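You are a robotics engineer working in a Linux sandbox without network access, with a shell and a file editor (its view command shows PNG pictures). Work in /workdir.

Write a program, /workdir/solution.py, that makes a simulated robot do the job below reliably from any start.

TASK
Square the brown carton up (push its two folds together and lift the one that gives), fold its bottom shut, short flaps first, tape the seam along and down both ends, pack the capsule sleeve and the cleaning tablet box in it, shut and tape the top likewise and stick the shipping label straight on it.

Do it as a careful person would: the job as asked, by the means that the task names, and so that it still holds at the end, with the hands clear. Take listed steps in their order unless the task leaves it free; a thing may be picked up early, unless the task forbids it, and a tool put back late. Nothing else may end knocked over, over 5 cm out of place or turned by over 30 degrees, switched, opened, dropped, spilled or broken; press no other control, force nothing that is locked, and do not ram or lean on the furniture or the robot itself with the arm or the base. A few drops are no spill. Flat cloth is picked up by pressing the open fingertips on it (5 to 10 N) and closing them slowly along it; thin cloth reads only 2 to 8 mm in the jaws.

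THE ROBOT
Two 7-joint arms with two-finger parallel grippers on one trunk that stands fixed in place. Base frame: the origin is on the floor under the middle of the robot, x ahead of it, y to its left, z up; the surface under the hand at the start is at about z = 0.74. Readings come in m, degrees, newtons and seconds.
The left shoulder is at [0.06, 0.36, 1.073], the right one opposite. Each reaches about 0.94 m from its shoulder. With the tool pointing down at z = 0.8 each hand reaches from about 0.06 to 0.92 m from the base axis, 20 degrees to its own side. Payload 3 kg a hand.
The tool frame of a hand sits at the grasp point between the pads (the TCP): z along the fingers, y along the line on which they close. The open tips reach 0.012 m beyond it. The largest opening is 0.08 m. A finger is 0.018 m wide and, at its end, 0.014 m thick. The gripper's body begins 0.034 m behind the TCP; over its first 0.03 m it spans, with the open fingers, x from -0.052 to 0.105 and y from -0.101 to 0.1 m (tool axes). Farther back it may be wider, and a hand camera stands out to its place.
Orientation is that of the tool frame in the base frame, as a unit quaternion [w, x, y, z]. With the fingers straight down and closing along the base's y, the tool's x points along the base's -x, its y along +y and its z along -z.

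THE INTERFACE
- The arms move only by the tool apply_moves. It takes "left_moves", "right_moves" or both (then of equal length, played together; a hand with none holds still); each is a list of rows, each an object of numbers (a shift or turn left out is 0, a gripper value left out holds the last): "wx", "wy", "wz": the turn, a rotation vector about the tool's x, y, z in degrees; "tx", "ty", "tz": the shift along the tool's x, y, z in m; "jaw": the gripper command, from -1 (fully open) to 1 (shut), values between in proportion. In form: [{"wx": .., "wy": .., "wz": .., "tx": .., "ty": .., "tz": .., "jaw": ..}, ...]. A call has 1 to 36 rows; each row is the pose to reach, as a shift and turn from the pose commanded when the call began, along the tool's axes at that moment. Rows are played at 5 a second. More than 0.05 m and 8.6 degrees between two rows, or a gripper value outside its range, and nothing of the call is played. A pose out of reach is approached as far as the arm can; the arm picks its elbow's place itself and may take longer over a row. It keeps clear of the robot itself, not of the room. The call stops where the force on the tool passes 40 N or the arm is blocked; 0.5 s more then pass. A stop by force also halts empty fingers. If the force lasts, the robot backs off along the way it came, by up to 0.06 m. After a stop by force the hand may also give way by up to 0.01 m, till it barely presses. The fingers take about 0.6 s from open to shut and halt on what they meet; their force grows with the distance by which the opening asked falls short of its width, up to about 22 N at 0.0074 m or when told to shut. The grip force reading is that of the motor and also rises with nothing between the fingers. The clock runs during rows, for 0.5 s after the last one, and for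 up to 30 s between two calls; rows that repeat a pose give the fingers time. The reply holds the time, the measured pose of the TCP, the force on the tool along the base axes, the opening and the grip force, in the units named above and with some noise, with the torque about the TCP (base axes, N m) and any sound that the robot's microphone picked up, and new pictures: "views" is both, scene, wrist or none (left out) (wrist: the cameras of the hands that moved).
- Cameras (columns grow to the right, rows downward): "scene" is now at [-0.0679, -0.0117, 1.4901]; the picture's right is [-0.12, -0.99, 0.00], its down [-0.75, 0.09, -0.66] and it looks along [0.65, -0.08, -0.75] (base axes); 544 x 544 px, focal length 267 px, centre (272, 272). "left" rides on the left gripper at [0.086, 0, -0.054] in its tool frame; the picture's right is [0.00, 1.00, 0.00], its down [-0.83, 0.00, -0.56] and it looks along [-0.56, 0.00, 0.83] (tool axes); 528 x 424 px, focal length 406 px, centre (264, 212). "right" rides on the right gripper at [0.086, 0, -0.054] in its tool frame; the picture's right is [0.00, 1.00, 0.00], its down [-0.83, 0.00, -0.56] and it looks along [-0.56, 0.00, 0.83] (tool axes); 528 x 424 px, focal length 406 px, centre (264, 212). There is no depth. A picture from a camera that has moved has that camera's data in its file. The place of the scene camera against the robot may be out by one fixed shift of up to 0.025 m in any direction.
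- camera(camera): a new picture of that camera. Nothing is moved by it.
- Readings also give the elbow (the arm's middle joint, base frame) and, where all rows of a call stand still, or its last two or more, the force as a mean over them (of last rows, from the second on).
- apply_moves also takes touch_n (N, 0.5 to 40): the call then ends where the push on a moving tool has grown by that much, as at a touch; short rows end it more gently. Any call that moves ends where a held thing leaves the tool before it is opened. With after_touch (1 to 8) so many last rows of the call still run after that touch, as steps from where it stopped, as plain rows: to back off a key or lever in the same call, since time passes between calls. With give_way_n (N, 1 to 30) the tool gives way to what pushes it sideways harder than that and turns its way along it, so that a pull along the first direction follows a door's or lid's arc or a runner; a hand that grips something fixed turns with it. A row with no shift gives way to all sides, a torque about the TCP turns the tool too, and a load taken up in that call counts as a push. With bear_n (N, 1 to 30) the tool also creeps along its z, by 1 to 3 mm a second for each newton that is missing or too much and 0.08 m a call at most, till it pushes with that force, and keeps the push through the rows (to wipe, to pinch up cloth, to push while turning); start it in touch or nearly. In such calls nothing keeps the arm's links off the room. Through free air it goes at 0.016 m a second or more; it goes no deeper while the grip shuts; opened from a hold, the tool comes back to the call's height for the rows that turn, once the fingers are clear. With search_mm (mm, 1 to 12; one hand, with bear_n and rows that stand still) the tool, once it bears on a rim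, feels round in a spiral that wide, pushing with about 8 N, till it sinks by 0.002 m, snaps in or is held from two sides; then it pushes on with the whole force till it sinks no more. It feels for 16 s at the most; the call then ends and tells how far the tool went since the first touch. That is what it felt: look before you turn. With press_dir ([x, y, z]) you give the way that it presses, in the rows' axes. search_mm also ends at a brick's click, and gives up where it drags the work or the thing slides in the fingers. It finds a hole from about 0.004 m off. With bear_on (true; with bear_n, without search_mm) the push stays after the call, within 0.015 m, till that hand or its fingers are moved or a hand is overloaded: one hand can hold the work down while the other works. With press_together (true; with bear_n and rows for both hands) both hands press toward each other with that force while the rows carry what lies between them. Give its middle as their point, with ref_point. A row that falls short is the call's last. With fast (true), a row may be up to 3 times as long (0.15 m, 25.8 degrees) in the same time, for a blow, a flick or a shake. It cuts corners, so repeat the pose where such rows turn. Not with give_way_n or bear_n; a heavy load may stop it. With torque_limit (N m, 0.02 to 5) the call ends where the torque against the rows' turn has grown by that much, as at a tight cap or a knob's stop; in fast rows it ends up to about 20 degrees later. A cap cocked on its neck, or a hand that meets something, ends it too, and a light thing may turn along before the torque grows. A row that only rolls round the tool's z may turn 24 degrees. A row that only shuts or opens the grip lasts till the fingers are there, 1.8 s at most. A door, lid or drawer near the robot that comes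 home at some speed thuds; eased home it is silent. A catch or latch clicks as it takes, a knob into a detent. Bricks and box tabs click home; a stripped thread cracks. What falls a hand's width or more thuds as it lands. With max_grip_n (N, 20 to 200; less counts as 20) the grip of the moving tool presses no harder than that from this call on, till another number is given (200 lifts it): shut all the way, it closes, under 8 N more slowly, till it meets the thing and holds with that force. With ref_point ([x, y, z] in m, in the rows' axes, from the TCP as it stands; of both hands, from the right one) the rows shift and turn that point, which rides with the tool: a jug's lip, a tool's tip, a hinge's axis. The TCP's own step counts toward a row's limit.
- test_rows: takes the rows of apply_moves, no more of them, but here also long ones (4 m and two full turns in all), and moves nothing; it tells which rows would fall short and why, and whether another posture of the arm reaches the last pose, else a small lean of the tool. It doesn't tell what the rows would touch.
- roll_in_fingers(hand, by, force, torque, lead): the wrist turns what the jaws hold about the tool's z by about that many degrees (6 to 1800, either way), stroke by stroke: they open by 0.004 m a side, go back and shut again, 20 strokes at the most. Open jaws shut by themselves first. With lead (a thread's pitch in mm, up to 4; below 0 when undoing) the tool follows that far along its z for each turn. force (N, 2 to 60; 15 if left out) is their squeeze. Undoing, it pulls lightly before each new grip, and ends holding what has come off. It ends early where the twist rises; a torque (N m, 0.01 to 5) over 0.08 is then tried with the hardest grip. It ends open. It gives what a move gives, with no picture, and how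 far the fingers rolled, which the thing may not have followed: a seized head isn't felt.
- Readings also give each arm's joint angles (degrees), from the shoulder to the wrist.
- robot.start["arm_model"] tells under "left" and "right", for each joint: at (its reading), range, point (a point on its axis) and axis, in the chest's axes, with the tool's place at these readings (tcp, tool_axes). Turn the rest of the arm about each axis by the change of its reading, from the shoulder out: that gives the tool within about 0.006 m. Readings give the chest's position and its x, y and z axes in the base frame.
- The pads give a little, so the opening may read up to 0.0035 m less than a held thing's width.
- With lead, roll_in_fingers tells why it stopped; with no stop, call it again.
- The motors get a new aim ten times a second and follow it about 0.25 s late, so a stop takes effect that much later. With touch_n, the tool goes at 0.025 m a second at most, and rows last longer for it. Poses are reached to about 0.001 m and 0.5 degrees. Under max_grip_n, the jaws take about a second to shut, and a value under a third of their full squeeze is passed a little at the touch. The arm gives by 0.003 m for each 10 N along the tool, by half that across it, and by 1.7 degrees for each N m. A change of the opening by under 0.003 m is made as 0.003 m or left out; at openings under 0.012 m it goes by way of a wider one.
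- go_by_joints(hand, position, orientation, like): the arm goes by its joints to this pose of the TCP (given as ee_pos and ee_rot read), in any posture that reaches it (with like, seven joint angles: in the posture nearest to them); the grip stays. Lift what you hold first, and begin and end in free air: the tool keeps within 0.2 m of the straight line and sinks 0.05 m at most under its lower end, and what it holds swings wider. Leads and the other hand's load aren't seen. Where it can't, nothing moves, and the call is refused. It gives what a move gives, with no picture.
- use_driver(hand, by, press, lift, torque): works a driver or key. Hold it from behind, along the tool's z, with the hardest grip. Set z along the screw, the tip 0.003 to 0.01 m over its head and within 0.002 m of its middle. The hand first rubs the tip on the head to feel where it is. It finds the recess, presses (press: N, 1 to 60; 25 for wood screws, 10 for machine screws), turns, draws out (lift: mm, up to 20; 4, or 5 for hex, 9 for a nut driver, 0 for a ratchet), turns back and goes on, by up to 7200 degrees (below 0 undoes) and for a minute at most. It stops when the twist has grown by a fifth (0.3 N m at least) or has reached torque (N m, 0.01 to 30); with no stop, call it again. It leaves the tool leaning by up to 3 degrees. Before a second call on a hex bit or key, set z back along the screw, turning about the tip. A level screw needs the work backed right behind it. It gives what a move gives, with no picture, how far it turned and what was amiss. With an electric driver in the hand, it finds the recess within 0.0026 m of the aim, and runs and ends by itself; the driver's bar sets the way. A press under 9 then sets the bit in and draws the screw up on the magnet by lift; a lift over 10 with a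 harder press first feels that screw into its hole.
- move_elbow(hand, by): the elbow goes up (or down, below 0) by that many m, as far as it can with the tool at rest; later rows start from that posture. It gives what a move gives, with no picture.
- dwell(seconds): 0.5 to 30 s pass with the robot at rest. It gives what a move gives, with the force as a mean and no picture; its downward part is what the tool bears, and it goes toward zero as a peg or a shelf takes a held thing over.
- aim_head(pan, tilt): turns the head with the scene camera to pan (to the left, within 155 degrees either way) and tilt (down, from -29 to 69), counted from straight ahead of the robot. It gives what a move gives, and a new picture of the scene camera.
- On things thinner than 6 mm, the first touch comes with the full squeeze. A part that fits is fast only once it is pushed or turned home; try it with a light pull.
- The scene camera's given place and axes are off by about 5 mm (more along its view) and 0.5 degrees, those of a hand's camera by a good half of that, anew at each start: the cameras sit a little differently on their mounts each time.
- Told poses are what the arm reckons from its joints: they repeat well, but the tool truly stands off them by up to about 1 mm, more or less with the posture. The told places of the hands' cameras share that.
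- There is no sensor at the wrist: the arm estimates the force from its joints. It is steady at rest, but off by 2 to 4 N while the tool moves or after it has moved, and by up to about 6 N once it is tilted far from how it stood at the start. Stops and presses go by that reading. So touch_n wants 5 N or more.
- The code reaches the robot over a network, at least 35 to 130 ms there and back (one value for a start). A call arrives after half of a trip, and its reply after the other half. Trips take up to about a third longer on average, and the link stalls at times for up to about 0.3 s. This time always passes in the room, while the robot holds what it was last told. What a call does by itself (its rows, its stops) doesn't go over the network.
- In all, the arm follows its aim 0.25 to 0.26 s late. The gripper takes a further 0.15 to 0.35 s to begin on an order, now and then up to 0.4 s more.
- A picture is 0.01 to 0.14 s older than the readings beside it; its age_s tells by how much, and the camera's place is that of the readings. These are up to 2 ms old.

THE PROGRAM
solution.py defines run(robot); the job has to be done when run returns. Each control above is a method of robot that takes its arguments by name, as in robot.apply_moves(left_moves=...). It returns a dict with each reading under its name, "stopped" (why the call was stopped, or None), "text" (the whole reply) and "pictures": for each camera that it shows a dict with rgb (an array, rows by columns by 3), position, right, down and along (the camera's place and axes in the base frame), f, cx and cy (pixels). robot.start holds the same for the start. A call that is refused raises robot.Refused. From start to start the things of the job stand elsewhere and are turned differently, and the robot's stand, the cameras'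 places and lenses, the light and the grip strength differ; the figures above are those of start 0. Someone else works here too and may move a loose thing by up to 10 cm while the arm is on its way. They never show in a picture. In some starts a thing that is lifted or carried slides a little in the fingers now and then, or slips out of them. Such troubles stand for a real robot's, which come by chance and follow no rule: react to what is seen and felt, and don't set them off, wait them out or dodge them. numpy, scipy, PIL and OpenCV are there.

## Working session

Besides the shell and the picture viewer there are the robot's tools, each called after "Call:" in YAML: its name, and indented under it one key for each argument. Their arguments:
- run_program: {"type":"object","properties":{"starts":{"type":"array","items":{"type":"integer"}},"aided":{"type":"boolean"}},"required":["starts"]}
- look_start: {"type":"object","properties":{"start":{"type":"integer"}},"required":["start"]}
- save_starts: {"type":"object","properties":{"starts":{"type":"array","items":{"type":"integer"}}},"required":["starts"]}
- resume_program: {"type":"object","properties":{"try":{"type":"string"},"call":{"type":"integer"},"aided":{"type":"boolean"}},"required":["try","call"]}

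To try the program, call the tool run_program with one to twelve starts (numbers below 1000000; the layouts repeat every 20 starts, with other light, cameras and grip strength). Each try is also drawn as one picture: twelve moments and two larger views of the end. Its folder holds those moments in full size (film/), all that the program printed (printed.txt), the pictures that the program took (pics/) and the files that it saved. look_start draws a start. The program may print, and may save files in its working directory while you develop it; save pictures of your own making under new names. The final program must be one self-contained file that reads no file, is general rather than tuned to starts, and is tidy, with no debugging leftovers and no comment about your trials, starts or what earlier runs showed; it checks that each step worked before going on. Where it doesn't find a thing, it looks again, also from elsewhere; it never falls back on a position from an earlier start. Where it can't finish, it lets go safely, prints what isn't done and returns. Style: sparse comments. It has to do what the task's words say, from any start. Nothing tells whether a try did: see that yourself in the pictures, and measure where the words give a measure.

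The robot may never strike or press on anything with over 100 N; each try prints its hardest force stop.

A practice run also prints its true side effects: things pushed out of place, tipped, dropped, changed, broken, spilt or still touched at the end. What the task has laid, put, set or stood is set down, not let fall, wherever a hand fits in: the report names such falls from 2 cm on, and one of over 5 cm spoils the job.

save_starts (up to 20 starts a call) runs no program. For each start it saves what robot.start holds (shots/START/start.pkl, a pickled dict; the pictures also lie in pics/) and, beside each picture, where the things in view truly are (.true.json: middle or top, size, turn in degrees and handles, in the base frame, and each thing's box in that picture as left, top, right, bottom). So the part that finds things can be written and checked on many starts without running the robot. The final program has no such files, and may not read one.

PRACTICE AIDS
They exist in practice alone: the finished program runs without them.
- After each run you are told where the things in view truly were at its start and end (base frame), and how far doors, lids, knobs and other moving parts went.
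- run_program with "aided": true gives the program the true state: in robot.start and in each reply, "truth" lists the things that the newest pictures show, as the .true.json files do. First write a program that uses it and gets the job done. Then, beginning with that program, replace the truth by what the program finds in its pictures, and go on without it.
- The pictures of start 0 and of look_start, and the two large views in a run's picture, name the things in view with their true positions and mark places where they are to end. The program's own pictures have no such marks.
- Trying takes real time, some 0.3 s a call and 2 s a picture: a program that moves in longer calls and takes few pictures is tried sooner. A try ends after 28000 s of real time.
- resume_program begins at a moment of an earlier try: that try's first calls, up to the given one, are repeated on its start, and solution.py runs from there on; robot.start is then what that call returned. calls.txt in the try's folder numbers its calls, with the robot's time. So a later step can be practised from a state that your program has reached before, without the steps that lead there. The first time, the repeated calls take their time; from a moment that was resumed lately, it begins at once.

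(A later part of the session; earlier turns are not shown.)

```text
truly, at the start (base frame, m): capsule sleeve middle [0.613, -0.055, 0.76], turned -119.0 degrees; brown carton inside top [0.347, -0.037, 0.813], turned -100.0 degrees; cleaning tablet box middle [0.622, -0.233, 0.757], turned -96.0 degrees; shipping label middle [0.516, 0.185, 0.815], turned -80.0 degrees; long dark post middle [0.565, 0.355, 0.832], turned -90.0 degrees; label feeder middle [0.542, 0.19, 0.777], turned -80.0 degrees; brown carton back top flap middle [0.451, -0.198, 0.751], turned to 0.0 degrees (shut 90.0, open 0.0); long dark post middle [0.565, 0.405, 0.832], turned -90.0 degrees; brown carton back wall middle [0.366, -0.182, 0.751], turned to 178.0 degrees (shut 90.0, open 0.0); brown carton front top flap middle [0.476, -0.06, 0.742], turned to 0.0 degrees (shut 90.0, open 0.0); brass thumb nut middle [0.485, 0.36, 0.75], turned -90.0 degrees; short pale post middle [0.565, 0.455, 0.818], turned -90.0 degrees; brown carton left top flap middle [0.478, -0.03, 0.748], turned to 0.0 degrees (shut 90.0, open 0.0); red tape gun middle [0.429, -0.45, 0.769], turned 16.0 degrees; brown carton back bottom flap middle [0.281, -0.167, 0.751], turned to 0.0 degrees (shut 90.0, open 0.0); post rack middle [0.565, 0.43, 0.758], turned -90.0 degrees
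truly, at the end (base frame, m): brown carton middle [0.505, -0.149, 0.792], turned -93.0 degrees; shipping label middle [0.462, -0.148, 0.845], turned -2.0 degrees; long dark post middle [0.565, 0.355, 0.832], turned -90.0 degrees; long dark post middle [0.565, 0.405, 0.832], turned -90.0 degrees; red tape gun middle [0.428, -0.45, 0.769], turned 17.0 degrees; short pale post middle [0.565, 0.455, 0.818], turned -90.0 degrees; brass thumb nut middle [0.485, 0.36, 0.75], turned -90.0 degrees; brass thumb nut middle [0.485, 0.415, 0.75], turned -90.0 degrees; pale shelf middle [0.37, 0.47, 0.745], turned -90.0 degrees; brown carton right top flap middle [0.43, -0.211, 0.839], turned to 90.0 degrees (shut 90.0, open 0.0); short pale post middle [0.565, 0.505, 0.818], turned -90.0 degrees; brown carton right wall middle [0.428, -0.247, 0.792], turned to 89.8 degrees (shut 90.0, open 0.0); folded orange t-shirt middle [0.471, -0.685, 0.791], turned -90.0 degrees; post rack middle [0.565, 0.43, 0.758], turned -90.0 degrees; label feeder middle [0.542, 0.19, 0.777], turned -80.0 degrees; steel collar middle [0.485, 0.525, 0.744], turned -90.0 degrees
truly, parts that move: brown carton back top flap turns from 90 (shut) to 0 (open) degrees: 0 at the start, -111.5 to 90.4 on the way, 90.3 at the end; brown carton back wall turns from 90 (shut) to 0 (open) degrees: 178 at the start, 47.8 to 178 on the way, 90.2 at the end; brown carton front top flap turns from 90 (shut) to 0 (open) degrees: 0 at the start, -111.4 to 90.3 on the way, 90.3 at the end; brown carton left top flap turns from 90 (shut) to 0 (open) degrees: 0 at the start, 0 to 136 on the way, 90 at the end; brown carton back bottom flap turns from 90 (shut) to 0 (open) degrees: 0 at the start, -0.8 to 90.4 on the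 way, 90 at the end; brown carton right top flap turns from 90 (shut) to 0 (open) degrees: -0 at the start, -0 to 90 on the way, 90 at the end; brown carton right wall turns from 90 (shut) to 0 (open) degrees: 2 at the start, 2 to 89.9 on the way, 89.8 at the end; brown carton right bottom flap turns from 90 (shut) to 0 (open) degrees: -0 at the start, -0 to 150.3 on the way, 89.7 at the end
Trouble in the step 'tape the top': the tape doesn't run down both ends
The job is done.

start 13014: the program ran to its end; ended at 579 s after 429 calls; force stops 0; side effects: order sleeve broken; picture: runs/182_start13014/film.png
truly, at the start (base frame, m): brown carton middle [0.445, -0.05, 0.742], turned -90.0 degrees; capsule sleeve middle [0.65, -0.02, 0.76], turned -87.0 degrees; brown carton inside top [0.4, -0.05, 0.813], turned -90.0 degrees; cleaning tablet box middle [0.61, -0.207, 0.757], turned 77.0 degrees; shipping label middle [0.595, 0.21, 0.815], turned -90.0 degrees; label feeder middle [0.621, 0.21, 0.777], turned -90.0 degrees; brown carton right top flap middle [0.528, -0.22, 0.744], turned to -0.0 degrees (shut 90.0, open 0.0); red tape gun middle [0.509, -0.426, 0.769], turned 10.0 degrees; brown carton back top flap middle [0.531, -0.19, 0.751], turned to 0.0 degrees (shut 90.0, open 0.0); brown carton back wall middle [0.445, -0.19, 0.751], turned to 178.0 degrees (shut 90.0, open 0.0); brown carton left top flap middle [0.527, -0.02, 0.748], turned to 0.0 degrees (shut 90.0, open 0.0); long dark post middle [0.615, 0.405, 0.832], turned -90.0 degrees; brown carton left wall middle [0.445, -0.02, 0.748], turned to 2.0 degrees (shut 90.0, open 0.0); brown carton back bottom flap middle [0.359, -0.19, 0.751], turned to 0.0 degrees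 (shut 90.0, open 0.0); brown carton front top flap middle [0.531, -0.05, 0.742], turned to 0.0 degrees (shut 90.0, open 0.0); brown carton left bottom flap middle [0.363, -0.02, 0.748], turned to 0.0 degrees (shut 90.0, open 0.0)
truly, at the end (base frame, m): brown carton middle [0.445, -0.05, 0.742], turned -90.0 degrees; capsule sleeve middle [0.615, 0.096, 0.815], turned -37.0 degrees; brown carton inside top [0.4, -0.05, 0.813], turned -90.0 degrees; cleaning tablet box middle [0.4, 0.261, 0.757], turned 60.0 degrees; shipping label middle [0.595, 0.21, 0.815], turned -90.0 degrees; long dark post middle [0.615, 0.405, 0.832], turned -90.0 degrees; red tape gun middle [0.509, -0.426, 0.769], turned 10.0 degrees; long dark post middle [0.615, 0.455, 0.832], turned -90.0 degrees; folded orange t-shirt middle [0.522, -0.635, 0.791], turned -90.0 degrees; pale shelf middle [0.42, 0.52, 0.745], turned -90.0 degrees; brass thumb nut middle [0.535, 0.465, 0.75], turned -90.0 degrees; folded orange t-shirt middle [0.522, -0.64, 0.771], turned -89.0 degrees; short pale post middle [0.615, 0.505, 0.818], turned -90.0 degrees; folded orange t-shirt middle [0.521, -0.633, 0.75], turned -91.0 degrees; short pale post middle [0.615, 0.555, 0.818], turned -90.0 degrees; brown carton right bottom flap middle [0.363, -0.22, 0.744], turned to -0.0 degrees (shut 90.0, open 0.0)
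truly, parts that move: brown carton right top flap turns from 90 (shut) to 0 (open) degrees: -0 at the start, -0 to -0 on the way, -0 at the end; brown carton back top flap turns from 90 (shut) to 0 (open) degrees: 0 at the start, 0 to 0 on the way, 0 at the end; brown carton back wall turns from 90 (shut) to 0 (open) degrees: 178 at the start, 178 to 178 on the way, 178 at the end; brown carton left top flap turns from 90 (shut) to 0 (open) degrees: 0 at the start, 0 to 0 on the way, 0 at the end; brown carton left wall turns from 90 (shut) to 0 (open) degrees: 2 at the start, 2 to 2 on the way, 2 at the end; brown carton back bottom flap turns from 90 (shut) to 0 (open) degrees: 0 at the start, 0 to 0 on the way, 0 at the end; brown carton front top flap turns from 90 (shut) to 0 (open) degrees: 0 at the start, 0 to 0 on the way, 0 at the end; brown carton left bottom flap turns from 90 (shut) to 0 (open) degrees: 0 at the start, 0 to 0 on the way, 0 at the end
Trouble in the step 'make room': the arm was stopped: stopped in row 6 (left hand): the held thing left the tool; the commanded pose is now the measured one
Trouble in the step 'make room': the capsule sleeve doesn't look as it should
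Trouble in the step 'make room': the capsule sleeve doesn't look as it should
Trouble in the step 'make room': the capsule sleeve doesn't look as it should
Trouble in the step 'make room': the capsule sleeve doesn't look as it should
Trouble in the step 'make room': the capsule sleeve doesn't look as it should
Trouble in the step 'make room': the capsule sleeve doesn't look as it should
Trouble in the step 'make room': the capsule sleeve doesn't look as it should
Not done: make room; square the carton up; stand it bottom up; fold the bottom's short flaps; fold the bottom's long flaps; tape the bottom; lay the carton on its side; stand it upright; spread the top's long flaps; pack the capsule sleeve; pack the tablet box; fold the top's short flaps; fold the top's long flaps; tape the top; stick the label on; put the tape gun back

start 13015: the program ran to its end; ended at 1060 s after 430 calls; force stops 1, the hardest at 40 N; side effects: cleaning tablet box was let fall 3 cm into its place; picture: runs/182_start13015/film.png
truly, at the start (base frame, m): capsule sleeve middle [0.592, -0.025, 0.76], turned -98.0 degrees; brown carton inside top [0.351, -0.081, 0.813], turned -100.0 degrees; cleaning tablet box middle [0.608, -0.246, 0.757], turned 132.0 degrees; shipping label middle [0.494, 0.165, 0.815], turned -65.0 degrees; leaflet middle [0.79, -0.16, 0.873], turned -87.0 degrees; label feeder middle [0.518, 0.176, 0.777], turned -65.0 degrees; red tape gun middle [0.436, -0.408, 0.769], turned 2.0 degrees; brown carton back top flap middle [0.456, -0.242, 0.751], turned to 0.0 degrees (shut 90.0, open 0.0); long dark post middle [0.565, 0.405, 0.832], turned -90.0 degrees; brown carton back wall middle [0.37, -0.227, 0.751], turned to 178.0 degrees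 (shut 90.0, open 0.0); brown carton left top flap middle [0.481, -0.073, 0.748], turned to 0.0 degrees (shut 90.0, open 0.0); long dark post middle [0.565, 0.455, 0.832], turned -90.0 degrees; brown carton left wall middle [0.4, -0.059, 0.748], turned to 2.0 degrees (shut 90.0, open 0.0); folded orange t-shirt middle [0.472, -0.635, 0.791], turned -90.0 degrees
truly, at the end (base frame, m): brown carton middle [0.493, -0.134, 0.792], turned -88.0 degrees; shipping label middle [0.447, -0.13, 0.845], turned 2.0 degrees; long dark post middle [0.565, 0.405, 0.832], turned -90.0 degrees; red tape gun middle [0.438, -0.407, 0.769], turned 2.0 degrees; long dark post middle [0.565, 0.455, 0.832], turned -90.0 degrees; brass thumb nut middle [0.485, 0.41, 0.75], turned -90.0 degrees; folded orange t-shirt middle [0.472, -0.635, 0.791], turned -90.0 degrees; brown carton right top flap middle [0.423, -0.202, 0.839], turned to 90.0 degrees (shut 90.0, open 0.0); short pale post middle [0.565, 0.505, 0.818], turned -90.0 degrees; brass thumb nut middle [0.485, 0.465, 0.75], turned -90.0 degrees; brown carton right wall middle [0.424, -0.237, 0.792], turned to 89.8 degrees (shut 90.0, open 0.0); folded orange t-shirt middle [0.472, -0.64, 0.771], turned -89.0 degrees; pale shelf middle [0.37, 0.52, 0.745], turned -90.0 degrees; label feeder middle [0.518, 0.176, 0.777], turned -65.0 degrees; folded orange t-shirt middle [0.471, -0.634, 0.75], turned -91.0 degrees; short pale post middle [0.565, 0.555, 0.818], turned -90.0 degrees
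truly, parts that move: brown carton back top flap turns from 90 (shut) to 0 (open) degrees: 0 at the start, -112.1 to 90.3 on the way, 90.2 at the end; brown carton back wall turns from 90 (shut) to 0 (open) degrees: 178 at the start, 47.2 to 178 on the way, 90.2 at the end; brown carton left top flap turns from 90 (shut) to 0 (open) degrees: 0 at the start, -0.1 to 135.4 on the way, 90 at the end; brown carton left wall turns from 90 (shut) to 0 (open) degrees: 2 at the start, 2 to 132.8 on the way, 89.8 at the end; brown carton back bottom flap turns from 90 (shut) to 0 (open) degrees: 0 at the start, 0 to 90.4 on the way, 90 at the end; brown carton right wall turns from 90 (shut) to 0 (open) degrees: 2 at the start, 2 to 89.9 on the way, 89.8 at the end; brown carton right bottom flap turns from 90 (shut) to 0 (open) degrees: -0 at the start, -0 to 153.8 on the way, 89.7 at the end; brown carton right top flap turns from 90 (shut) to 0 (open) degrees: -0 at the start, -0.6 to 90 on the way, 90 at the end
Trouble in the step 'tape the top': the arm was stopped: stopped in row 3 (right hand): the force on the tool passed its limit at 40 N (the readings are from after the stop); the commanded pose is now the measured one
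The job is done.

start 13016: the program ran to its end; ended at 950 s after 374 calls; force stops 0; side effects: capsule sleeve was let fall 2 cm into its place; picture: runs/182_start13016/film.png
truly, at the start (base frame, m): brown carton middle [0.503, 0.011, 0.742], turned -110.0 degrees; capsule sleeve middle [0.713, 0.102, 0.76], turned 95.0 degrees; brown carton inside top [0.461, 0.026, 0.813], turned -110.0 degrees; cleaning tablet box middle [0.661, -0.162, 0.757], turned -107.0 degrees; shipping label middle [0.593, 0.273, 0.815], turned -94.0 degrees; red tape gun middle [0.551, -0.324, 0.769], turned -9.0 degrees; brown carton back top flap middle [0.536, -0.15, 0.751], turned to 0.0 degrees (shut 90.0, open 0.0); label feeder middle [0.619, 0.272, 0.777], turned -94.0 degrees; long dark post middle [0.665, 0.455, 0.832], turned -90.0 degrees; brown carton back wall middle [0.455, -0.121, 0.751], turned to 178.0 degrees (shut 90.0, open 0.0); brown carton front top flap middle [0.584, -0.019, 0.742], turned to 0.0 degrees (shut 90.0, open 0.0); leaflet middle [0.907, -0.124, 0.873], turned -93.0 degrees; brown carton left top flap middle [0.59, 0.011, 0.748], turned to 0.0 degrees (shut 90.0, open 0.0); long dark post middle [0.665, 0.505, 0.832], turned -90.0 degrees; brass thumb nut middle [0.585, 0.46, 0.75], turned -90.0 degrees; brown carton left wall middle [0.513, 0.039, 0.748], turned to 2.0 degrees (shut 90.0, open 0.0)
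truly, at the end (base frame, m): brown carton middle [0.49, -0.044, 0.792], turned -95.0 degrees; shipping label middle [0.446, -0.042, 0.845], turned -5.0 degrees; folded orange t-shirt middle [0.572, -0.585, 0.791], turned -90.0 degrees; folded orange t-shirt middle [0.572, -0.59, 0.771], turned -89.0 degrees; long dark post middle [0.665, 0.455, 0.832], turned -90.0 degrees; red tape gun middle [0.554, -0.324, 0.769], turned -9.0 degrees; label feeder middle [0.619, 0.272, 0.777], turned -94.0 degrees; folded orange t-shirt middle [0.571, -0.583, 0.75], turned -91.0 degrees; pale shelf middle [0.47, 0.57, 0.745], turned -90.0 degrees; brown carton left top flap middle [0.424, 0.027, 0.839], turned to 90.0 degrees (shut 90.0, open 0.0); brown carton left wall middle [0.427, 0.063, 0.792], turned to 89.8 degrees (shut 90.0, open 0.0); brown carton right wall middle [0.411, -0.14, 0.792], turned to 89.8 degrees (shut 90.0, open 0.0); brown carton right top flap middle [0.413, -0.104, 0.839], turned to 90.0 degrees (shut 90.0, open 0.0); short pale post middle [0.665, 0.555, 0.818], turned -90.0 degrees
truly, parts that move: brown carton back top flap turns from 90 (shut) to 0 (open) degrees: 0 at the start, -112.5 to 90.2 on the way, 90.2 at the end; brown carton back wall turns from 90 (shut) to 0 (open) degrees: 178 at the start, 47.5 to 178 on the way, 90.2 at the end; brown carton front top flap turns from 90 (shut) to 0 (open) degrees: 0 at the start, -111.4 to 90.3 on the way, 90.3 at the end; brown carton left top flap turns from 90 (shut) to 0 (open) degrees: 0 at the start, 0 to 135.8 on the way, 90 at the end; brown carton left wall turns from 90 (shut) to 0 (open) degrees: 2 at the start, 2 to 132.5 on the way, 89.8 at the end; brown carton left bottom flap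 turns from 90 (shut) to 0 (open) degrees: 0 at the start, 0 to 150.2 on the way, 89.7 at the end; brown carton front bottom flap turns from 90 (shut) to 0 (open) degrees: 0 at the start, 0 to 90.4 on the way, 90 at the end; brown carton back bottom flap turns from 90 (shut) to 0 (open) degrees: 0 at the start, 0 to 90.4 on the way, 90 at the end
The job is done.

start 13017: the program ran to its end; ended at 1738 s after 798 calls; force stops 0; side effects: tape gun on the floor; picture: runs/182_start13017/film.png
truly, at the start (base frame, m): capsule sleeve middle [0.513, 0.145, 0.76], turned -5.0 degrees; brown carton inside top [0.38, -0.058, 0.813], turned -89.0 degrees; cleaning tablet box middle [0.627, -0.128, 0.757], turned -57.0 degrees; shipping label middle [0.696, 0.254, 0.815], turned -62.0 degrees; long dark post middle [0.615, 0.455, 0.832], turned -90.0 degrees; red tape gun middle [0.583, -0.387, 0.769], turned -3.0 degrees; brass thumb nut middle [0.535, 0.46, 0.75], turned -90.0 degrees; brown carton back top flap middle [0.514, -0.195, 0.751], turned to 0.0 degrees (shut 90.0, open 0.0); long dark post middle [0.615, 0.505, 0.832], turned -90.0 degrees; label feeder middle [0.719, 0.267, 0.777], turned -62.0 degrees; brown carton back wall middle [0.428, -0.197, 0.751], turned to 178.0 degrees (shut 90.0, open 0.0); brown carton left wall middle [0.424, -0.027, 0.748], turned to 2.0 degrees (shut 90.0, open 0.0); brown carton left top flap middle [0.506, -0.025, 0.748], turned to 0.0 degrees (shut 90.0, open 0.0); short pale post middle [0.615, 0.555, 0.818], turned -90.0 degrees; brown carton left bottom flap middle [0.341, -0.029, 0.748], turned to 0.0 degrees (shut 90.0, open 0.0); folded orange t-shirt middle [0.522, -0.585, 0.791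], turned -90.0 degrees
truly, at the end (base frame, m): brown carton middle [0.35, -0.098, 0.861], turned -85.0 degrees; capsule sleeve middle [0.48, 0.36, 0.76], turned -30.0 degrees; brown carton inside top [0.421, -0.092, 0.906], turned -85.0 degrees; cleaning tablet box middle [0.404, 0.311, 0.757], turned -49.0 degrees; shipping label middle [0.696, 0.254, 0.815], turned -62.0 degrees; folded orange t-shirt middle [0.522, -0.585, 0.791], turned -90.0 degrees; brown carton right bottom flap middle [0.429, -0.161, 0.907], turned to 92.0 degrees (shut 90.0, open 0.0); long dark post middle [0.615, 0.455, 0.832], turned -90.0 degrees; folded orange t-shirt middle [0.522, -0.59, 0.771], turned -89.0 degrees; long dark post middle [0.615, 0.505, 0.832], turned -90.0 degrees; folded orange t-shirt middle [0.521, -0.583, 0.75], turned -91.0 degrees; pale shelf middle [0.42, 0.57, 0.745], turned -90.0 degrees; brown carton front bottom flap middle [0.378, -0.096, 0.934], turned to 53.2 degrees (shut 90.0, open 0.0); brown carton right top flap middle [0.431, -0.197, 0.779], turned to 0.0 degrees (shut 90.0, open 0.0); short pale post middle [0.615, 0.555, 0.818], turned -90.0 degrees; brown carton back bottom flap middle [0.465, -0.094, 0.933], turned to 53.2 degrees (shut 90.0, open 0.0)
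truly, parts that move: brown carton back top flap turns from 90 (shut) to 0 (open) degrees: 0 at the start, 0 to 1.6 on the way, 0.6 at the end; brown carton back wall turns from 90 (shut) to 0 (open) degrees: 178 at the start, 47.4 to 178 on the way, 92.8 at the end; brown carton left wall turns from 90 (shut) to 0 (open) degrees: 2 at the start, 2 to 132.6 on the way, 87.2 at the end; brown carton left top flap turns from 90 (shut) to 0 (open) degrees: 0 at the start, 0 to 0 on the way, -0 at the end; brown carton left bottom flap turns from 90 (shut) to 0 (open) degrees: 0 at the start, 0 to 150 on the way, 90.9 at the end; brown carton back bottom flap turns from 90 (shut) to 0 (open) degrees: 0 at the start, 0 to 90.4 on the way, 53.2 at the end; brown carton front top flap turns from 90 (shut) to 0 (open) degrees: 0 at the start, 0 to 2.1 on the way, 1.2 at the end; brown carton right wall turns from 90 (shut) to 0 (open) degrees: 2 at the start, 2 to 88.8 on the way, 87.2 at the end
Trouble in the step 'tape the bottom': the arm was stopped: stopped in row 4 (right hand): the held thing left the tool; the commanded pose is now the measured one
Trouble in the step 'tape the bottom': the arm was stopped: stopped in row 19 (right hand): the held thing left the tool; the commanded pose is now the measured one
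Trouble in the step 'tape the bottom': the tape gun wasn't found
Trouble in the step 'tape the bottom': the tape gun wasn't found
Trouble in the step 'tape the bottom': the tape gun wasn't found
Trouble in the step 'tape the bottom': the tape gun wasn't found
Trouble in the step 'tape the bottom': the tape gun wasn't found
Trouble in the step 'tape the bottom': the tape gun wasn't found
Not done: tape the bottom; lay the carton on its side; stand it upright; spread the top's long flaps; pack the capsule sleeve; pack the tablet box; fold the top's short flaps; fold the top's long flaps; tape the top; stick the label on; put the tape gun back

start 13018: the program ran to its end; ended at 1072 s after 436 calls; force stops 0; side effects: cleaning tablet box was let fall 3 cm into its place; picture: runs/182_start13018/film.png
truly, at the start (base frame, m): brown carton middle [0.48, -0.129, 0.742], turned -84.0 degrees; capsule sleeve middle [0.475, 0.128, 0.76], turned 164.0 degrees; brown carton inside top [0.435, -0.134, 0.813], turned -84.0 degrees; cleaning tablet box middle [0.711, -0.261, 0.757], turned 133.0 degrees; shipping label middle [0.664, 0.19, 0.815], turned -90.0 degrees; brown carton back bottom flap middle [0.409, -0.277, 0.751], turned to 0.0 degrees (shut 90.0, open 0.0); brown carton back wall middle [0.495, -0.268, 0.751], turned to 178.0 degrees (shut 90.0, open 0.0); brown carton back top flap middle [0.581, -0.259, 0.751], turned to 0.0 degrees (shut 90.0, open 0.0); long dark post middle [0.665, 0.355, 0.832], turned -90.0 degrees; label feeder middle [0.69, 0.19, 0.777], turned -90.0 degrees; red tape gun middle [0.602, -0.477, 0.769], turned -1.0 degrees; brown carton front bottom flap middle [0.394, -0.138, 0.742], turned to 0.0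 degrees (shut 90.0, open 0.0); long dark post middle [0.665, 0.405, 0.832], turned -90.0 degrees; brass thumb nut middle [0.585, 0.36, 0.75], turned -90.0 degrees; brown carton left bottom flap middle [0.395, -0.108, 0.748], turned to 0.0 degrees (shut 90.0, open 0.0); brown carton left wall middle [0.477, -0.099, 0.748], turned to 2.0 degrees (shut 90.0, open 0.0)
truly, at the end (base frame, m): brown carton middle [0.496, -0.162, 0.792], turned -91.0 degrees; shipping label middle [0.454, -0.157, 0.845], turned -1.0 degrees; brown carton right top flap middle [0.423, -0.228, 0.839], turned to 90.0 degrees (shut 90.0, open 0.0); brown carton right wall middle [0.422, -0.263, 0.792], turned to 89.8 degrees (shut 90.0, open 0.0); pale shelf middle [0.47, 0.47, 0.745], turned -90.0 degrees; long dark post middle [0.665, 0.355, 0.832], turned -90.0 degrees; long dark post middle [0.665, 0.405, 0.832], turned -90.0 degrees; brown carton back top flap middle [0.388, -0.161, 0.843], turned to 90.3 degrees (shut 90.0, open 0.0); brass thumb nut middle [0.585, 0.36, 0.75], turned -90.0 degrees; brass thumb nut middle [0.585, 0.415, 0.75], turned -90.0 degrees; brown carton front top flap middle [0.46, -0.162, 0.843], turned to 90.3 degrees (shut 90.0, open 0.0); red tape gun middle [0.603, -0.473, 0.769], turned 0.0 degrees; short pale post middle [0.665, 0.455, 0.818], turned -90.0 degrees; folded orange t-shirt middle [0.572, -0.685, 0.791], turned -90.0 degrees; brown carton back wall middle [0.352, -0.161, 0.792], turned to 90.2 degrees (shut 90.0, open 0.0); short pale post middle [0.665, 0.505, 0.818], turned -90.0 degrees
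truly, parts that move: brown carton back bottom flap turns from 90 (shut) to 0 (open) degrees: 0 at the start, 0 to 90.4 on the way, 90 at the end; brown carton back wall turns from 90 (shut) to 0 (open) degrees: 178 at the start, 47.9 to 178 on the way, 90.2 at the end; brown carton back top flap turns from 90 (shut) to 0 (open) degrees: 0 at the start, -111.5 to 90.4 on the way, 90.3 at the end; brown carton front bottom flap turns from 90 (shut) to 0 (open) degrees: 0 at the start, 0 to 90.4 on the way, 90 at the end; brown carton left bottom flap turns from 90 (shut) to 0 (open) degrees: 0 at the start, 0 to 149.5 on the way, 89.7 at the end; brown carton left wall turns from 90 (shut) to 0 (open) degrees: 2 at the start, 2 to 132.1 on the way, 89.8 at the end; brown carton left top flap turns from 90 (shut) to 0 (open) degrees: 0 at the start, 0 to 135.5 on the way, 90 at the end; brown carton front top flap turns from 90 (shut) to 0 (open) degrees: 0 at the start, -111.1 to 90.3 on the way, 90.3 at the end
Trouble in the step 'tape the top': the tape doesn't run down both ends
The job is done.

start 13019: the program ran to its end; ended at 961 s after 383 calls; force stops 0; side effects: capsule sleeve was let fall 2 cm into its place; picture: runs/182_start13019/film.png
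truly, at the start (base frame, m): capsule sleeve middle [0.706, 0.147, 0.76], turned -70.0 degrees; brown carton inside top [0.446, 0.037, 0.813], turned -67.0 degrees; cleaning tablet box middle [0.697, -0.166, 0.757], turned 49.0 degrees; shipping label middle [0.539, 0.261, 0.815], turned -57.0 degrees; label feeder middle [0.561, 0.275, 0.777], turned -57.0 degrees; brown carton back wall middle [0.542, -0.074, 0.751], turned to 178.0 degrees (shut 90.0, open 0.0); brown carton left top flap middle [0.551, 0.115, 0.748], turned to 0.0 degrees (shut 90.0, open 0.0); long dark post middle [0.665, 0.505, 0.832], turned -90.0 degrees; brown carton back top flap middle [0.622, -0.04, 0.751], turned to 0.0 degrees (shut 90.0, open 0.0); red tape gun middle [0.576, -0.333, 0.769], turned 3.0 degrees; brown carton back bottom flap middle [0.463, -0.108, 0.751], turned to 0.0 degrees (shut 90.0, open 0.0); brown carton front top flap middle [0.566, 0.089, 0.742], turned to 0.0 degrees (shut 90.0, open 0.0); brown carton left wall middle [0.475, 0.082, 0.748], turned to 2.0 degrees (shut 90.0, open 0.0); long dark post middle [0.665, 0.555, 0.832], turned -90.0 degrees; brass thumb nut middle [0.585, 0.51, 0.75], turned -90.0 degrees; brown carton left bottom flap middle [0.4, 0.049, 0.748], turned to 0.0 degrees (shut 90.0, open 0.0)
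truly, at the end (base frame, m): brown carton middle [0.496, -0.055, 0.792], turned -88.0 degrees; shipping label middle [0.451, -0.055, 0.845], turned 2.0 degrees; folded orange t-shirt middle [0.572, -0.536, 0.791], turned -89.0 degrees; label feeder middle [0.561, 0.275, 0.777], turned -57.0 degrees; folded orange t-shirt middle [0.572, -0.541, 0.771], turned -89.0 degrees; folded orange t-shirt middle [0.57, -0.534, 0.75], turned -91.0 degrees; red tape gun middle [0.577, -0.333, 0.769], turned 3.0 degrees; long dark post middle [0.665, 0.505, 0.832], turned -90.0 degrees; brass thumb nut middle [0.585, 0.51, 0.75], turned -90.0 degrees; brown carton right top flap middle [0.426, -0.123, 0.839], turned to 90.0 degrees (shut 90.0, open 0.0); brown carton right wall middle [0.427, -0.159, 0.792], turned to 89.8 degrees (shut 90.0, open 0.0); long dark post middle [0.665, 0.555, 0.832], turned -90.0 degrees; brown carton left wall middle [0.421, 0.045, 0.792], turned to 89.8 degrees (shut 90.0, open 0.0); brown carton left top flap middle [0.422, 0.009, 0.839], turned to 90.0 degrees (shut 90.0, open 0.0); pale shelf middle [0.47, 0.62, 0.745], turned -90.0 degrees; brass thumb nut middle [0.585, 0.565, 0.75], turned -90.0 degrees
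truly, parts that move: brown carton back wall turns from 90 (shut) to 0 (open) degrees: 178 at the start, 47.5 to 178 on the way, 90.2 at the end; brown carton left top flap turns from 90 (shut) to 0 (open) degrees: 0 at the start, 0 to 135.9 on the way, 90 at the end; brown carton back top flap turns from 90 (shut) to 0 (open) degrees: 0 at the start, -112.9 to 90.3 on the way, 90.3 at the end; brown carton back bottom flap turns from 90 (shut) to 0 (open) degrees: 0 at the start, -0.8 to 90.4 on the way, 90 at the end; brown carton front top flap turns from 90 (shut) to 0 (open) degrees: 0 at the start, -111.9 to 90.3 on the way, 90.3 at the end; brown carton left wall turns from 90 (shut) to 0 (open) degrees: 2 at the start, 2 to 132.5 on the way, 89.8 at the end; brown carton left bottom flap turns from 90 (shut) to 0 (open) degrees: 0 at the start, 0 to 149.9 on the way, 89.7 at the end; brown carton front bottom flap turns from 90 (shut) to 0 (open) degrees: 0 at the start, -0.7 to 90.4 on the way, 90 at the end
The job is done.
```

```bash
cd /workdir
for s in 13014 13017; do d=runs/182_start$s; echo $s; paste <(grep camera $d/calls.txt | cut -d' ' -f1,2) <(ls $d/pics | grep png | grep -v ^000) | head -62 | awk '{printf "%s@%d:%s  ",$1,$2,$3}'; echo; done; awk 'NR>=20 && NR<=75{printf "%s:%s:%s  ", $1,$2,substr($4,1,6)}' runs/182_start13014/calls.txt
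```

```text
13014
4@6:005_left.png  5@6:006_right.png  7@9:008_left.png  8@9:009_right.png  11@21:013_right.png  16@33:020_left.png  25@55:032_left.png  27@61:035_left.png  38@84:050_left.png  40@86:052_left.png  42@88:054_left.png  44@91:057_left.png  47@95:060_right.png  50@99:064_left.png  52@101:066_left.png  54@103:069_left.png  56@105:071_left.png  58@107:073_left.png  60@110:076_left.png  62@113:078_left.png  65@117:082_right.png  68@120:085_left.png  70@123:087_left.png  72@125:090_left.png  74@128:092_left.png  76@131:094_left.png  79@135:098_right.png  84@141:104_left.png  86@143:106_left.png  89@148:110_left.png  91@150:112_left.png  93@152:114_left.png  95@155:116_left.png  98@159:120_right.png  101@163:123_left.png  103@165:125_left.png  105@167:128_left.png  107@169:130_left.png  109@171:132_left.png  111@174:134_left.png  113@177:137_left.png  116@181:140_right.png  119@184:143_left.png  121@187:146_left.png  123@189:148_left.png  125@192:150_left.png  127@195:152_left.png  130@199:156_right.png  133@202:159_left.png  135@204:161_left.png  138@210:165_left.png  140@212:167_left.png  142@214:169_left.png  144@217:171_left.png  147@221:175_right.png  150@224:178_left.png  152@227:180_left.png  154@229:182_left.png  156@232:184_left.png  158@234:187_left.png  161@239:190_right.png  164@242:193_left.png  
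13017
4@6:005_left.png  5@6:006_right.png  7@8:008_left.png  8@9:009_right.png  11@21:013_right.png  16@34:020_left.png  27@58:034_left.png  29@62:037_left.png  40@84:051_left.png  45@94:058_right.png  53@107:068_left.png  57@116:073_left.png  80@184:102_left.png  84@193:107_left.png  88@207:112_scene.png  94@220:119_left.png  98@227:123_left.png  108@275:135_left.png  112@286:140_left.png  121@329:150_left.png  124@336:154_right.png  129@344:159_left.png  135@354:166_right.png  149@382:181_left.png  154@389:186_right.png  158@395:191_right.png  162@402:195_right.png  166@413:199_right.png  171@433:205_left.png  176@440:210_right.png  181@450:215_left.png  187@460:222_right.png  205@500:241_left.png  207@502:244_left.png  211@508:248_left.png  213@512:250_left.png  219@523:256_right.png  221@526:258_right.png  225@534:263_right.png  229@545:267_right.png  232@556:270_left.png  236@562:275_left.png  240@570:279_left.png  242@574:281_left.png  250@588:289_right.png  252@591:291_right.png  255@598:295_left.png  258@607:298_right.png  263@616:303_right.png  265@620:305_right.png  267@625:307_right.png  271@635:312_right.png  276@649:317_left.png  278@652:319_left.png  282@659:323_left.png  288@669:330_right.png  290@673:332_right.png  294@680:336_right.png  298@691:340_right.png  303@706:346_left.png  305@709:348_left.png  309@714:352_left.png  
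20:45.1:apply_  21:47.1:apply_  22:49.3:apply_  23:51.1:apply_  24:55.3:apply_  25:55.3:camera  26:61.5:apply_  27:61.6:camera  28:65.0:apply_  29:67.4:apply_  30:68.6:apply_  31:70.8:apply_  32:72.5:apply_  33:74.2:apply_  34:76.0:apply_  35:78.5:apply_  36:81.3:apply_  37:84.2:apply_  38:84.2:camera  39:86.0:apply_  40:86.3:camera  41:88.7:apply_  42:88.8:camera  43:91.3:apply_  44:91.4:camera  45:94.0:apply_  46:95.6:apply_  47:95.7:camera  48:97.3:apply_  49:99.0:apply_  50:99.0:camera  51:101.2:apply_  52:101.2:camera  53:103.4:apply_  54:103.4:camera  55:105.6:apply_  56:105.7:camera  57:107.8:apply_  58:107.9:camera  59:110.6:apply_  60:110.7:camera  61:113.2:apply_  62:113.3:camera  63:115.8:apply_  64:117.4:apply_  65:117.5:camera  66:119.2:apply_  67:120.8:apply_  68:120.9:camera  69:123.1:apply_  70:123.1:camera  71:125.5:apply_  72:125.5:camera  73:128.4:apply_  74:128.5:camera  75:131.1:apply_  
```

View /workdir/runs/182_start13014/film.png

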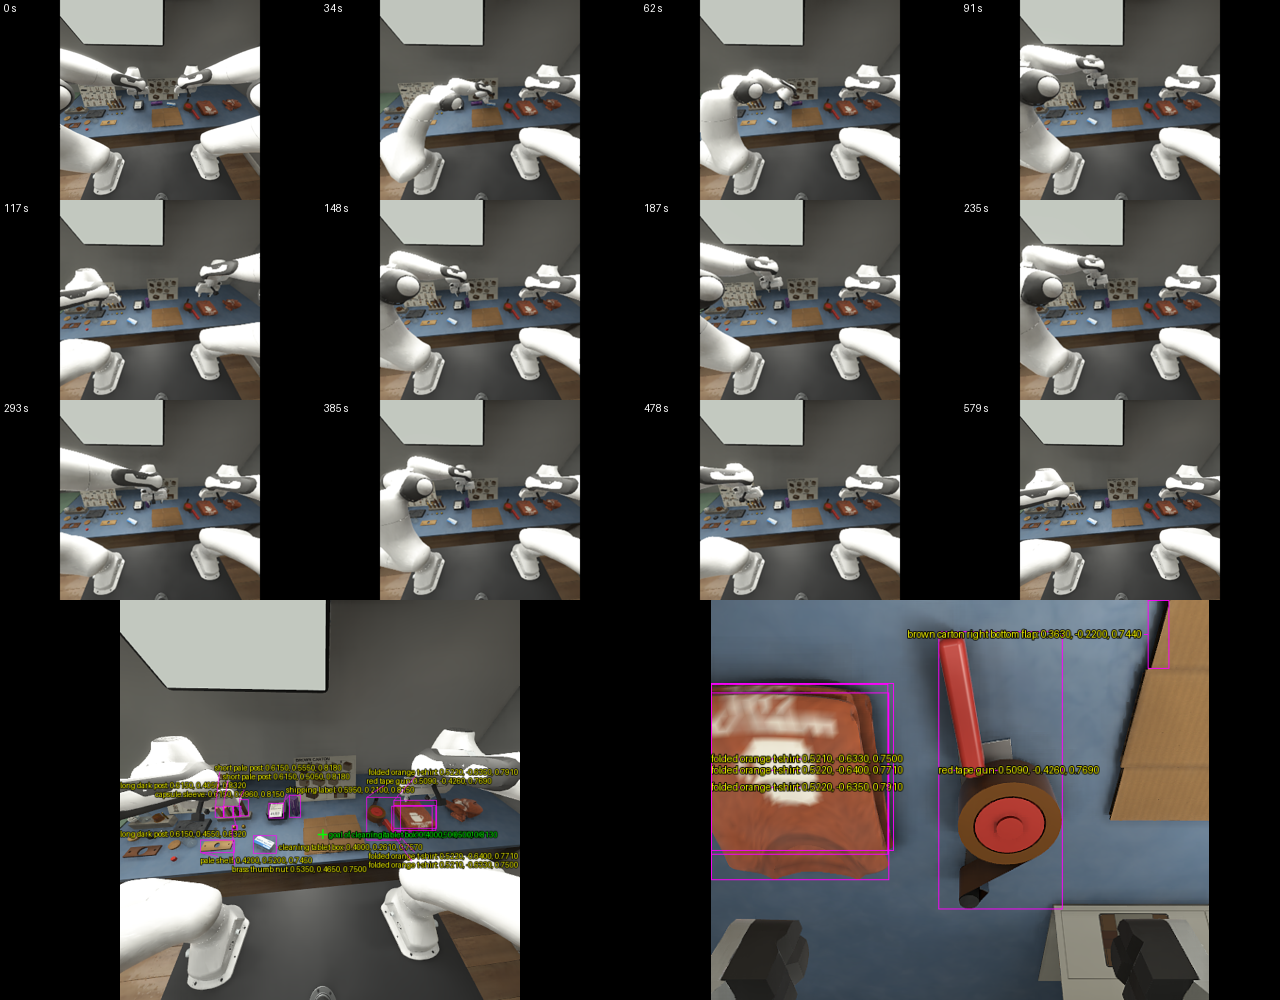

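```bash
cd /workdir && cat > solution.py <<'EOF'
def run(robot):
    r = robot.start
    print({k: r[k] for k in ("left_ee_pos", "left_ee_rot", "left_finger_gap", "left_finger_force", "left_contact_force", "stopped")})
    p = robot.camera(camera="left")
    print([(t["name"], t["centre"], t["yaw"], t.get("tilt")) for t in p.get("truth", []) if "sleeve" in t["name"]])
EOF
grep -l "broken" runs/*/printed.txt runs/*/log.txt 2>/dev/null | head; sed -n '/^def grasp_points/,/^def out_of_bounds/p' src/e_plan.py; sed -n '/^def grasp_pose/,/^def pinch_pose/p' src/d_poses.py; grep -n "^SIZE" src/a_base.py
```

```text
def grasp_points(name, lean=28, roll=0):
    pose = grasp_pose(name, lean, roll)
    return hand_points([pose, shifted(pose, 0.05 * Z)], SIZE[name][1] + 0.022)


Way = collections.namedtuple("Way", "cramped hand end lean roll onward goal")


def grasps(name, place, room, leans=(28,)):
    """The ways to take a thing, the roomiest first. `end` is its place as seen from the end that is held."""
    ways = []
    for h, end, lean, roll in itertools.product(HANDS, (place, place + V(0, 0, 180)), leans, (0, 14, -14)):
        cramped = 2 * lack(room, placed(grasp_points(name, lean, roll), end), 0.02) + 0.02 * max(0, SIDE[h] * (MIDDLE - end[1]))
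        ways.append(Way(cramped + 0.0005 * abs(roll) + 0.00005 * abs(lean), h, end, lean, roll, [], None))
    return sorted(ways, key=lambda way: way.cramped)


def bearing(h, place):
    """How far a thing is from a shoulder, and by how much it is turned from pointing at it."""
    dx, dy = 0.06 - place[0], 0.36 * SIDE[h] - place[1]
    return np.hypot(dx, dy), wrap(place[2] - np.degrees(np.arctan2(dy, dx)))


def carried(h, a, b, k):
    """The place of a thing on its way from a to b, turning the way round that the wrist can go."""
    place = part_way(a, b, k)
    place[2] += part_way(bearing(h, a)[1], bearing(h, b)[1], k) - bearing(h, place)[1]
    return place


def packings(name, start, room, carton):
    for way in grasps(name, start, room):
        goals = {heading: carton + V(0, 0, 90 * heading) for heading in (-1, 1)}
        for heading, goal in sorted(goals.items(), key=lambda item: abs(bearing(way.hand, item[1])[1])):
            over = [levelled(on(carried(way.hand, way.end, goal, k), grasp_pose(name))) for k in (0, 0.5)]
            inside = [on(carton, pack_pose(1 if name == SLEEVE else -1, heading, z)) for z in (1.03, 0.87, 0.817)]
            yield way._replace(onward=over + inside)


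def parkings(name, start, now, later, swept, edge):
    """Ways to set a thing down clear of the carton's path, where it can be taken again."""
    body, hand, upright = filled(BODIES[name][0], 0.03), grasp_points(name), grasp_points(name, 0)
    ways, takes = [], grasps(name, start, now, (0, 14, -14, 28))
    for h in HANDS:
        spots = []
        for place in block(np.arange(0.28, 0.72, 0.02), MIDDLE + SIDE[h] * np.arange(-0.1, 0.51, 0.02), range(-180, 180, 30)):
            (reach, turn), points = bearing(h, place), placed(body, place)
            to_wrist = reach + 0.17 * np.cos(np.radians(turn))
            if reach > 0.28 and to_wrist < 0.73 and abs(turn) < 95 and points[:, 0].min() > edge + 0.015 and now.clearance(points) > 0.01:
                cramped = 2 * lack(swept, points, 0.03) + lack(now, points) + lack(later, placed(hand, place), 0.03)
                spots.append((cramped + lack(now, placed(upright, place), 0.02) + 0.03 * max(0, reach - 0.55), place))
        for (cost, place), way in itertools.product(sorted(spots, key=lambda spot: spot[0])[:100], takes):
            if way.hand == h:
                effort = np.linalg.norm(wrap(place - way.end) * (0.005, 0.005, 3e-5))
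                ways.append(way._replace(cramped=way.cramped + cost + effort, goal=place))
    for way in sorted(ways, key=lambda way: way.cramped):
        places, load = [carried(way.hand, way.end, way.goal, k) for k in steps(0, 1, 0.125)], np.vstack([grasp_points(name, way.lean), body])
        if min(now.clearance(placed(load + CARRY * Z, place)) for place in places) > 0.015 and now.clearance(placed(load, way.goal)) > 0.008:
            *over, pose = [on(place, grasp_pose(name, way.lean)) for place in (*places[1::2], way.goal)]
            yield way._replace(onward=[*(shifted(p, CARRY * Z) for p in over), pose, levelled(pose)])


def taking_poses(name, way):
    return on(way.end, grasp_pose(name, way.lean, way.roll)), shifted(on(way.end, grasp_pose(name, way.lean)), CARRY * Z)


def first_in_reach(name, ways, arms):
    tried = collections.Counter()
    for way in ways:
        kind, arm = (way.hand, way.end[2], way.lean, way.roll), arms[way.hand]
        pose, lifted = taking_poses(name, way)
        if not tried[kind] and arm.posture([levelled(pose), pose, lifted])[1] < 4:
            tried[kind] = 99
        tried[kind] += 1
        if tried[kind] < 4 and arm.posture([levelled(pose), pose, lifted, *way.onward])[1] > 4:
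            return way


def out_of_bounds(point, edge):
def grasp_pose(name, lean=28, roll=0):
    """Near the thing's rear end and leaning back from the rest of it, or more upright and nearer its middle."""
    length, _, height = SIZE[name]
    at = V((0.016 - length / 2) * lean / 28, 0, TABLE + height / 2) + rot(X, roll) @ Z * (height / 2 - 0.004)
    return at, rot(X, roll) @ rot(Y, -lean) @ down(180)


def pack_pose(side, end, z):
    return V(side * 0.023, -end * 0.035, z), rot(Y, -side * 6) @ down(-90 * end)


def pinch_pose(h, swing, at, pitch=45):
23:SIZE = {SLEEVE: (0.15, 0.04, 0.04), TABLETS: (0.11, 0.045, 0.035)}
```

Call:
resume_program:
  try: "182_start13014"
  call: 32
  aided: true

```text
start 13014: the program ran to its end; ended at 73 s after 1 calls; force stops 0; side effects: order sleeve broken; order sleeve is still touched; picture: runs/183_start13014/film.png
truly, at the start (base frame, m): brown carton middle [0.445, -0.05, 0.742], turned -90.0 degrees; capsule sleeve middle [0.65, -0.02, 0.76], turned -87.0 degrees; brown carton inside top [0.4, -0.05, 0.813], turned -90.0 degrees; cleaning tablet box middle [0.61, -0.207, 0.757], turned 77.0 degrees; shipping label middle [0.595, 0.21, 0.815], turned -90.0 degrees; label feeder middle [0.621, 0.21, 0.777], turned -90.0 degrees; brown carton right top flap middle [0.528, -0.22, 0.744], turned to -0.0 degrees (shut 90.0, open 0.0); red tape gun middle [0.509, -0.426, 0.769], turned 10.0 degrees; brown carton back top flap middle [0.531, -0.19, 0.751], turned to 0.0 degrees (shut 90.0, open 0.0); brown carton back wall middle [0.445, -0.19, 0.751], turned to 178.0 degrees (shut 90.0, open 0.0); brown carton left top flap middle [0.527, -0.02, 0.748], turned to 0.0 degrees (shut 90.0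, open 0.0); long dark post middle [0.615, 0.405, 0.832], turned -90.0 degrees; brown carton left wall middle [0.445, -0.02, 0.748], turned to 2.0 degrees (shut 90.0, open 0.0); brown carton back bottom flap middle [0.359, -0.19, 0.751], turned to 0.0 degrees (shut 90.0, open 0.0); brown carton front top flap middle [0.531, -0.05, 0.742], turned to 0.0 degrees (shut 90.0, open 0.0); brown carton left bottom flap middle [0.363, -0.02, 0.748], turned to 0.0 degrees (shut 90.0, open 0.0)
truly, at the end (base frame, m): brown carton middle [0.445, -0.05, 0.742], turned -90.0 degrees; capsule sleeve middle [0.648, -0.02, 0.879], turned -87.0 degrees; brown carton inside top [0.4, -0.05, 0.813], turned -90.0 degrees; cleaning tablet box middle [0.4, 0.261, 0.757], turned 60.0 degrees; shipping label middle [0.595, 0.21, 0.815], turned -90.0 degrees; brown carton left top flap middle [0.527, -0.02, 0.748], turned to 0.0 degrees (shut 90.0, open 0.0); label feeder middle [0.621, 0.21, 0.777], turned -90.0 degrees; brown carton front top flap middle [0.531, -0.05, 0.742], turned to 0.0 degrees (shut 90.0, open 0.0); leaflet middle [0.819, -0.12, 0.873], turned -90.0 degrees; brown carton left wall middle [0.445, -0.02, 0.748], turned to 2.0 degrees (shut 90.0, open 0.0); brown carton back top flap middle [0.531, -0.19, 0.751], turned to 0.0 degrees (shut 90.0, open 0.0); brown carton right top flap middle [0.528, -0.22, 0.744], turned to -0.0 degrees (shut 90.0, open 0.0); brown carton left bottom flap middle [0.363, -0.02, 0.748], turned to 0.0 degrees (shut 90.0, open 0.0); red tape gun middle [0.509, -0.426, 0.769], turned 10.0 degrees; brown carton back wall middle [0.445, -0.19, 0.751], turned to 178.0 degrees (shut 90.0, open 0.0); brown carton front bottom flap middle [0.359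, -0.05, 0.742], turned to 0.0 degrees (shut 90.0, open 0.0)
truly, parts that move: brown carton right top flap turns from 90 (shut) to 0 (open) degrees: -0 at the start, -0 to -0 on the way, -0 at the end; brown carton back top flap turns from 90 (shut) to 0 (open) degrees: 0 at the start, 0 to 0 on the way, 0 at the end; brown carton back wall turns from 90 (shut) to 0 (open) degrees: 178 at the start, 178 to 178 on the way, 178 at the end; brown carton left top flap turns from 90 (shut) to 0 (open) degrees: 0 at the start, 0 to 0 on the way, 0 at the end; brown carton left wall turns from 90 (shut) to 0 (open) degrees: 2 at the start, 2 to 2 on the way, 2 at the end; brown carton back bottom flap turns from 90 (shut) to 0 (open) degrees: 0 at the start, 0 to 0 on the way, 0 at the end; brown carton front top flap turns from 90 (shut) to 0 (open) degrees: 0 at the start, 0 to 0 on the way, 0 at the end; brown carton left bottom flap turns from 90 (shut) to 0 (open) degrees: 0 at the start, 0 to 0 on the way, 0 at the end
{'left_ee_pos': [0.6468, 0.0382, 0.8966], 'left_ee_rot': [0.168, 0.699, -0.672, 0.176], 'left_finger_gap': 0.0378, 'left_finger_force': 13.0, 'left_contact_force': [0.5, -0.7, 0.4], 'stopped': None}
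[('capsule sleeve', [0.648, -0.02, 0.879], -87.0, 10)]
```

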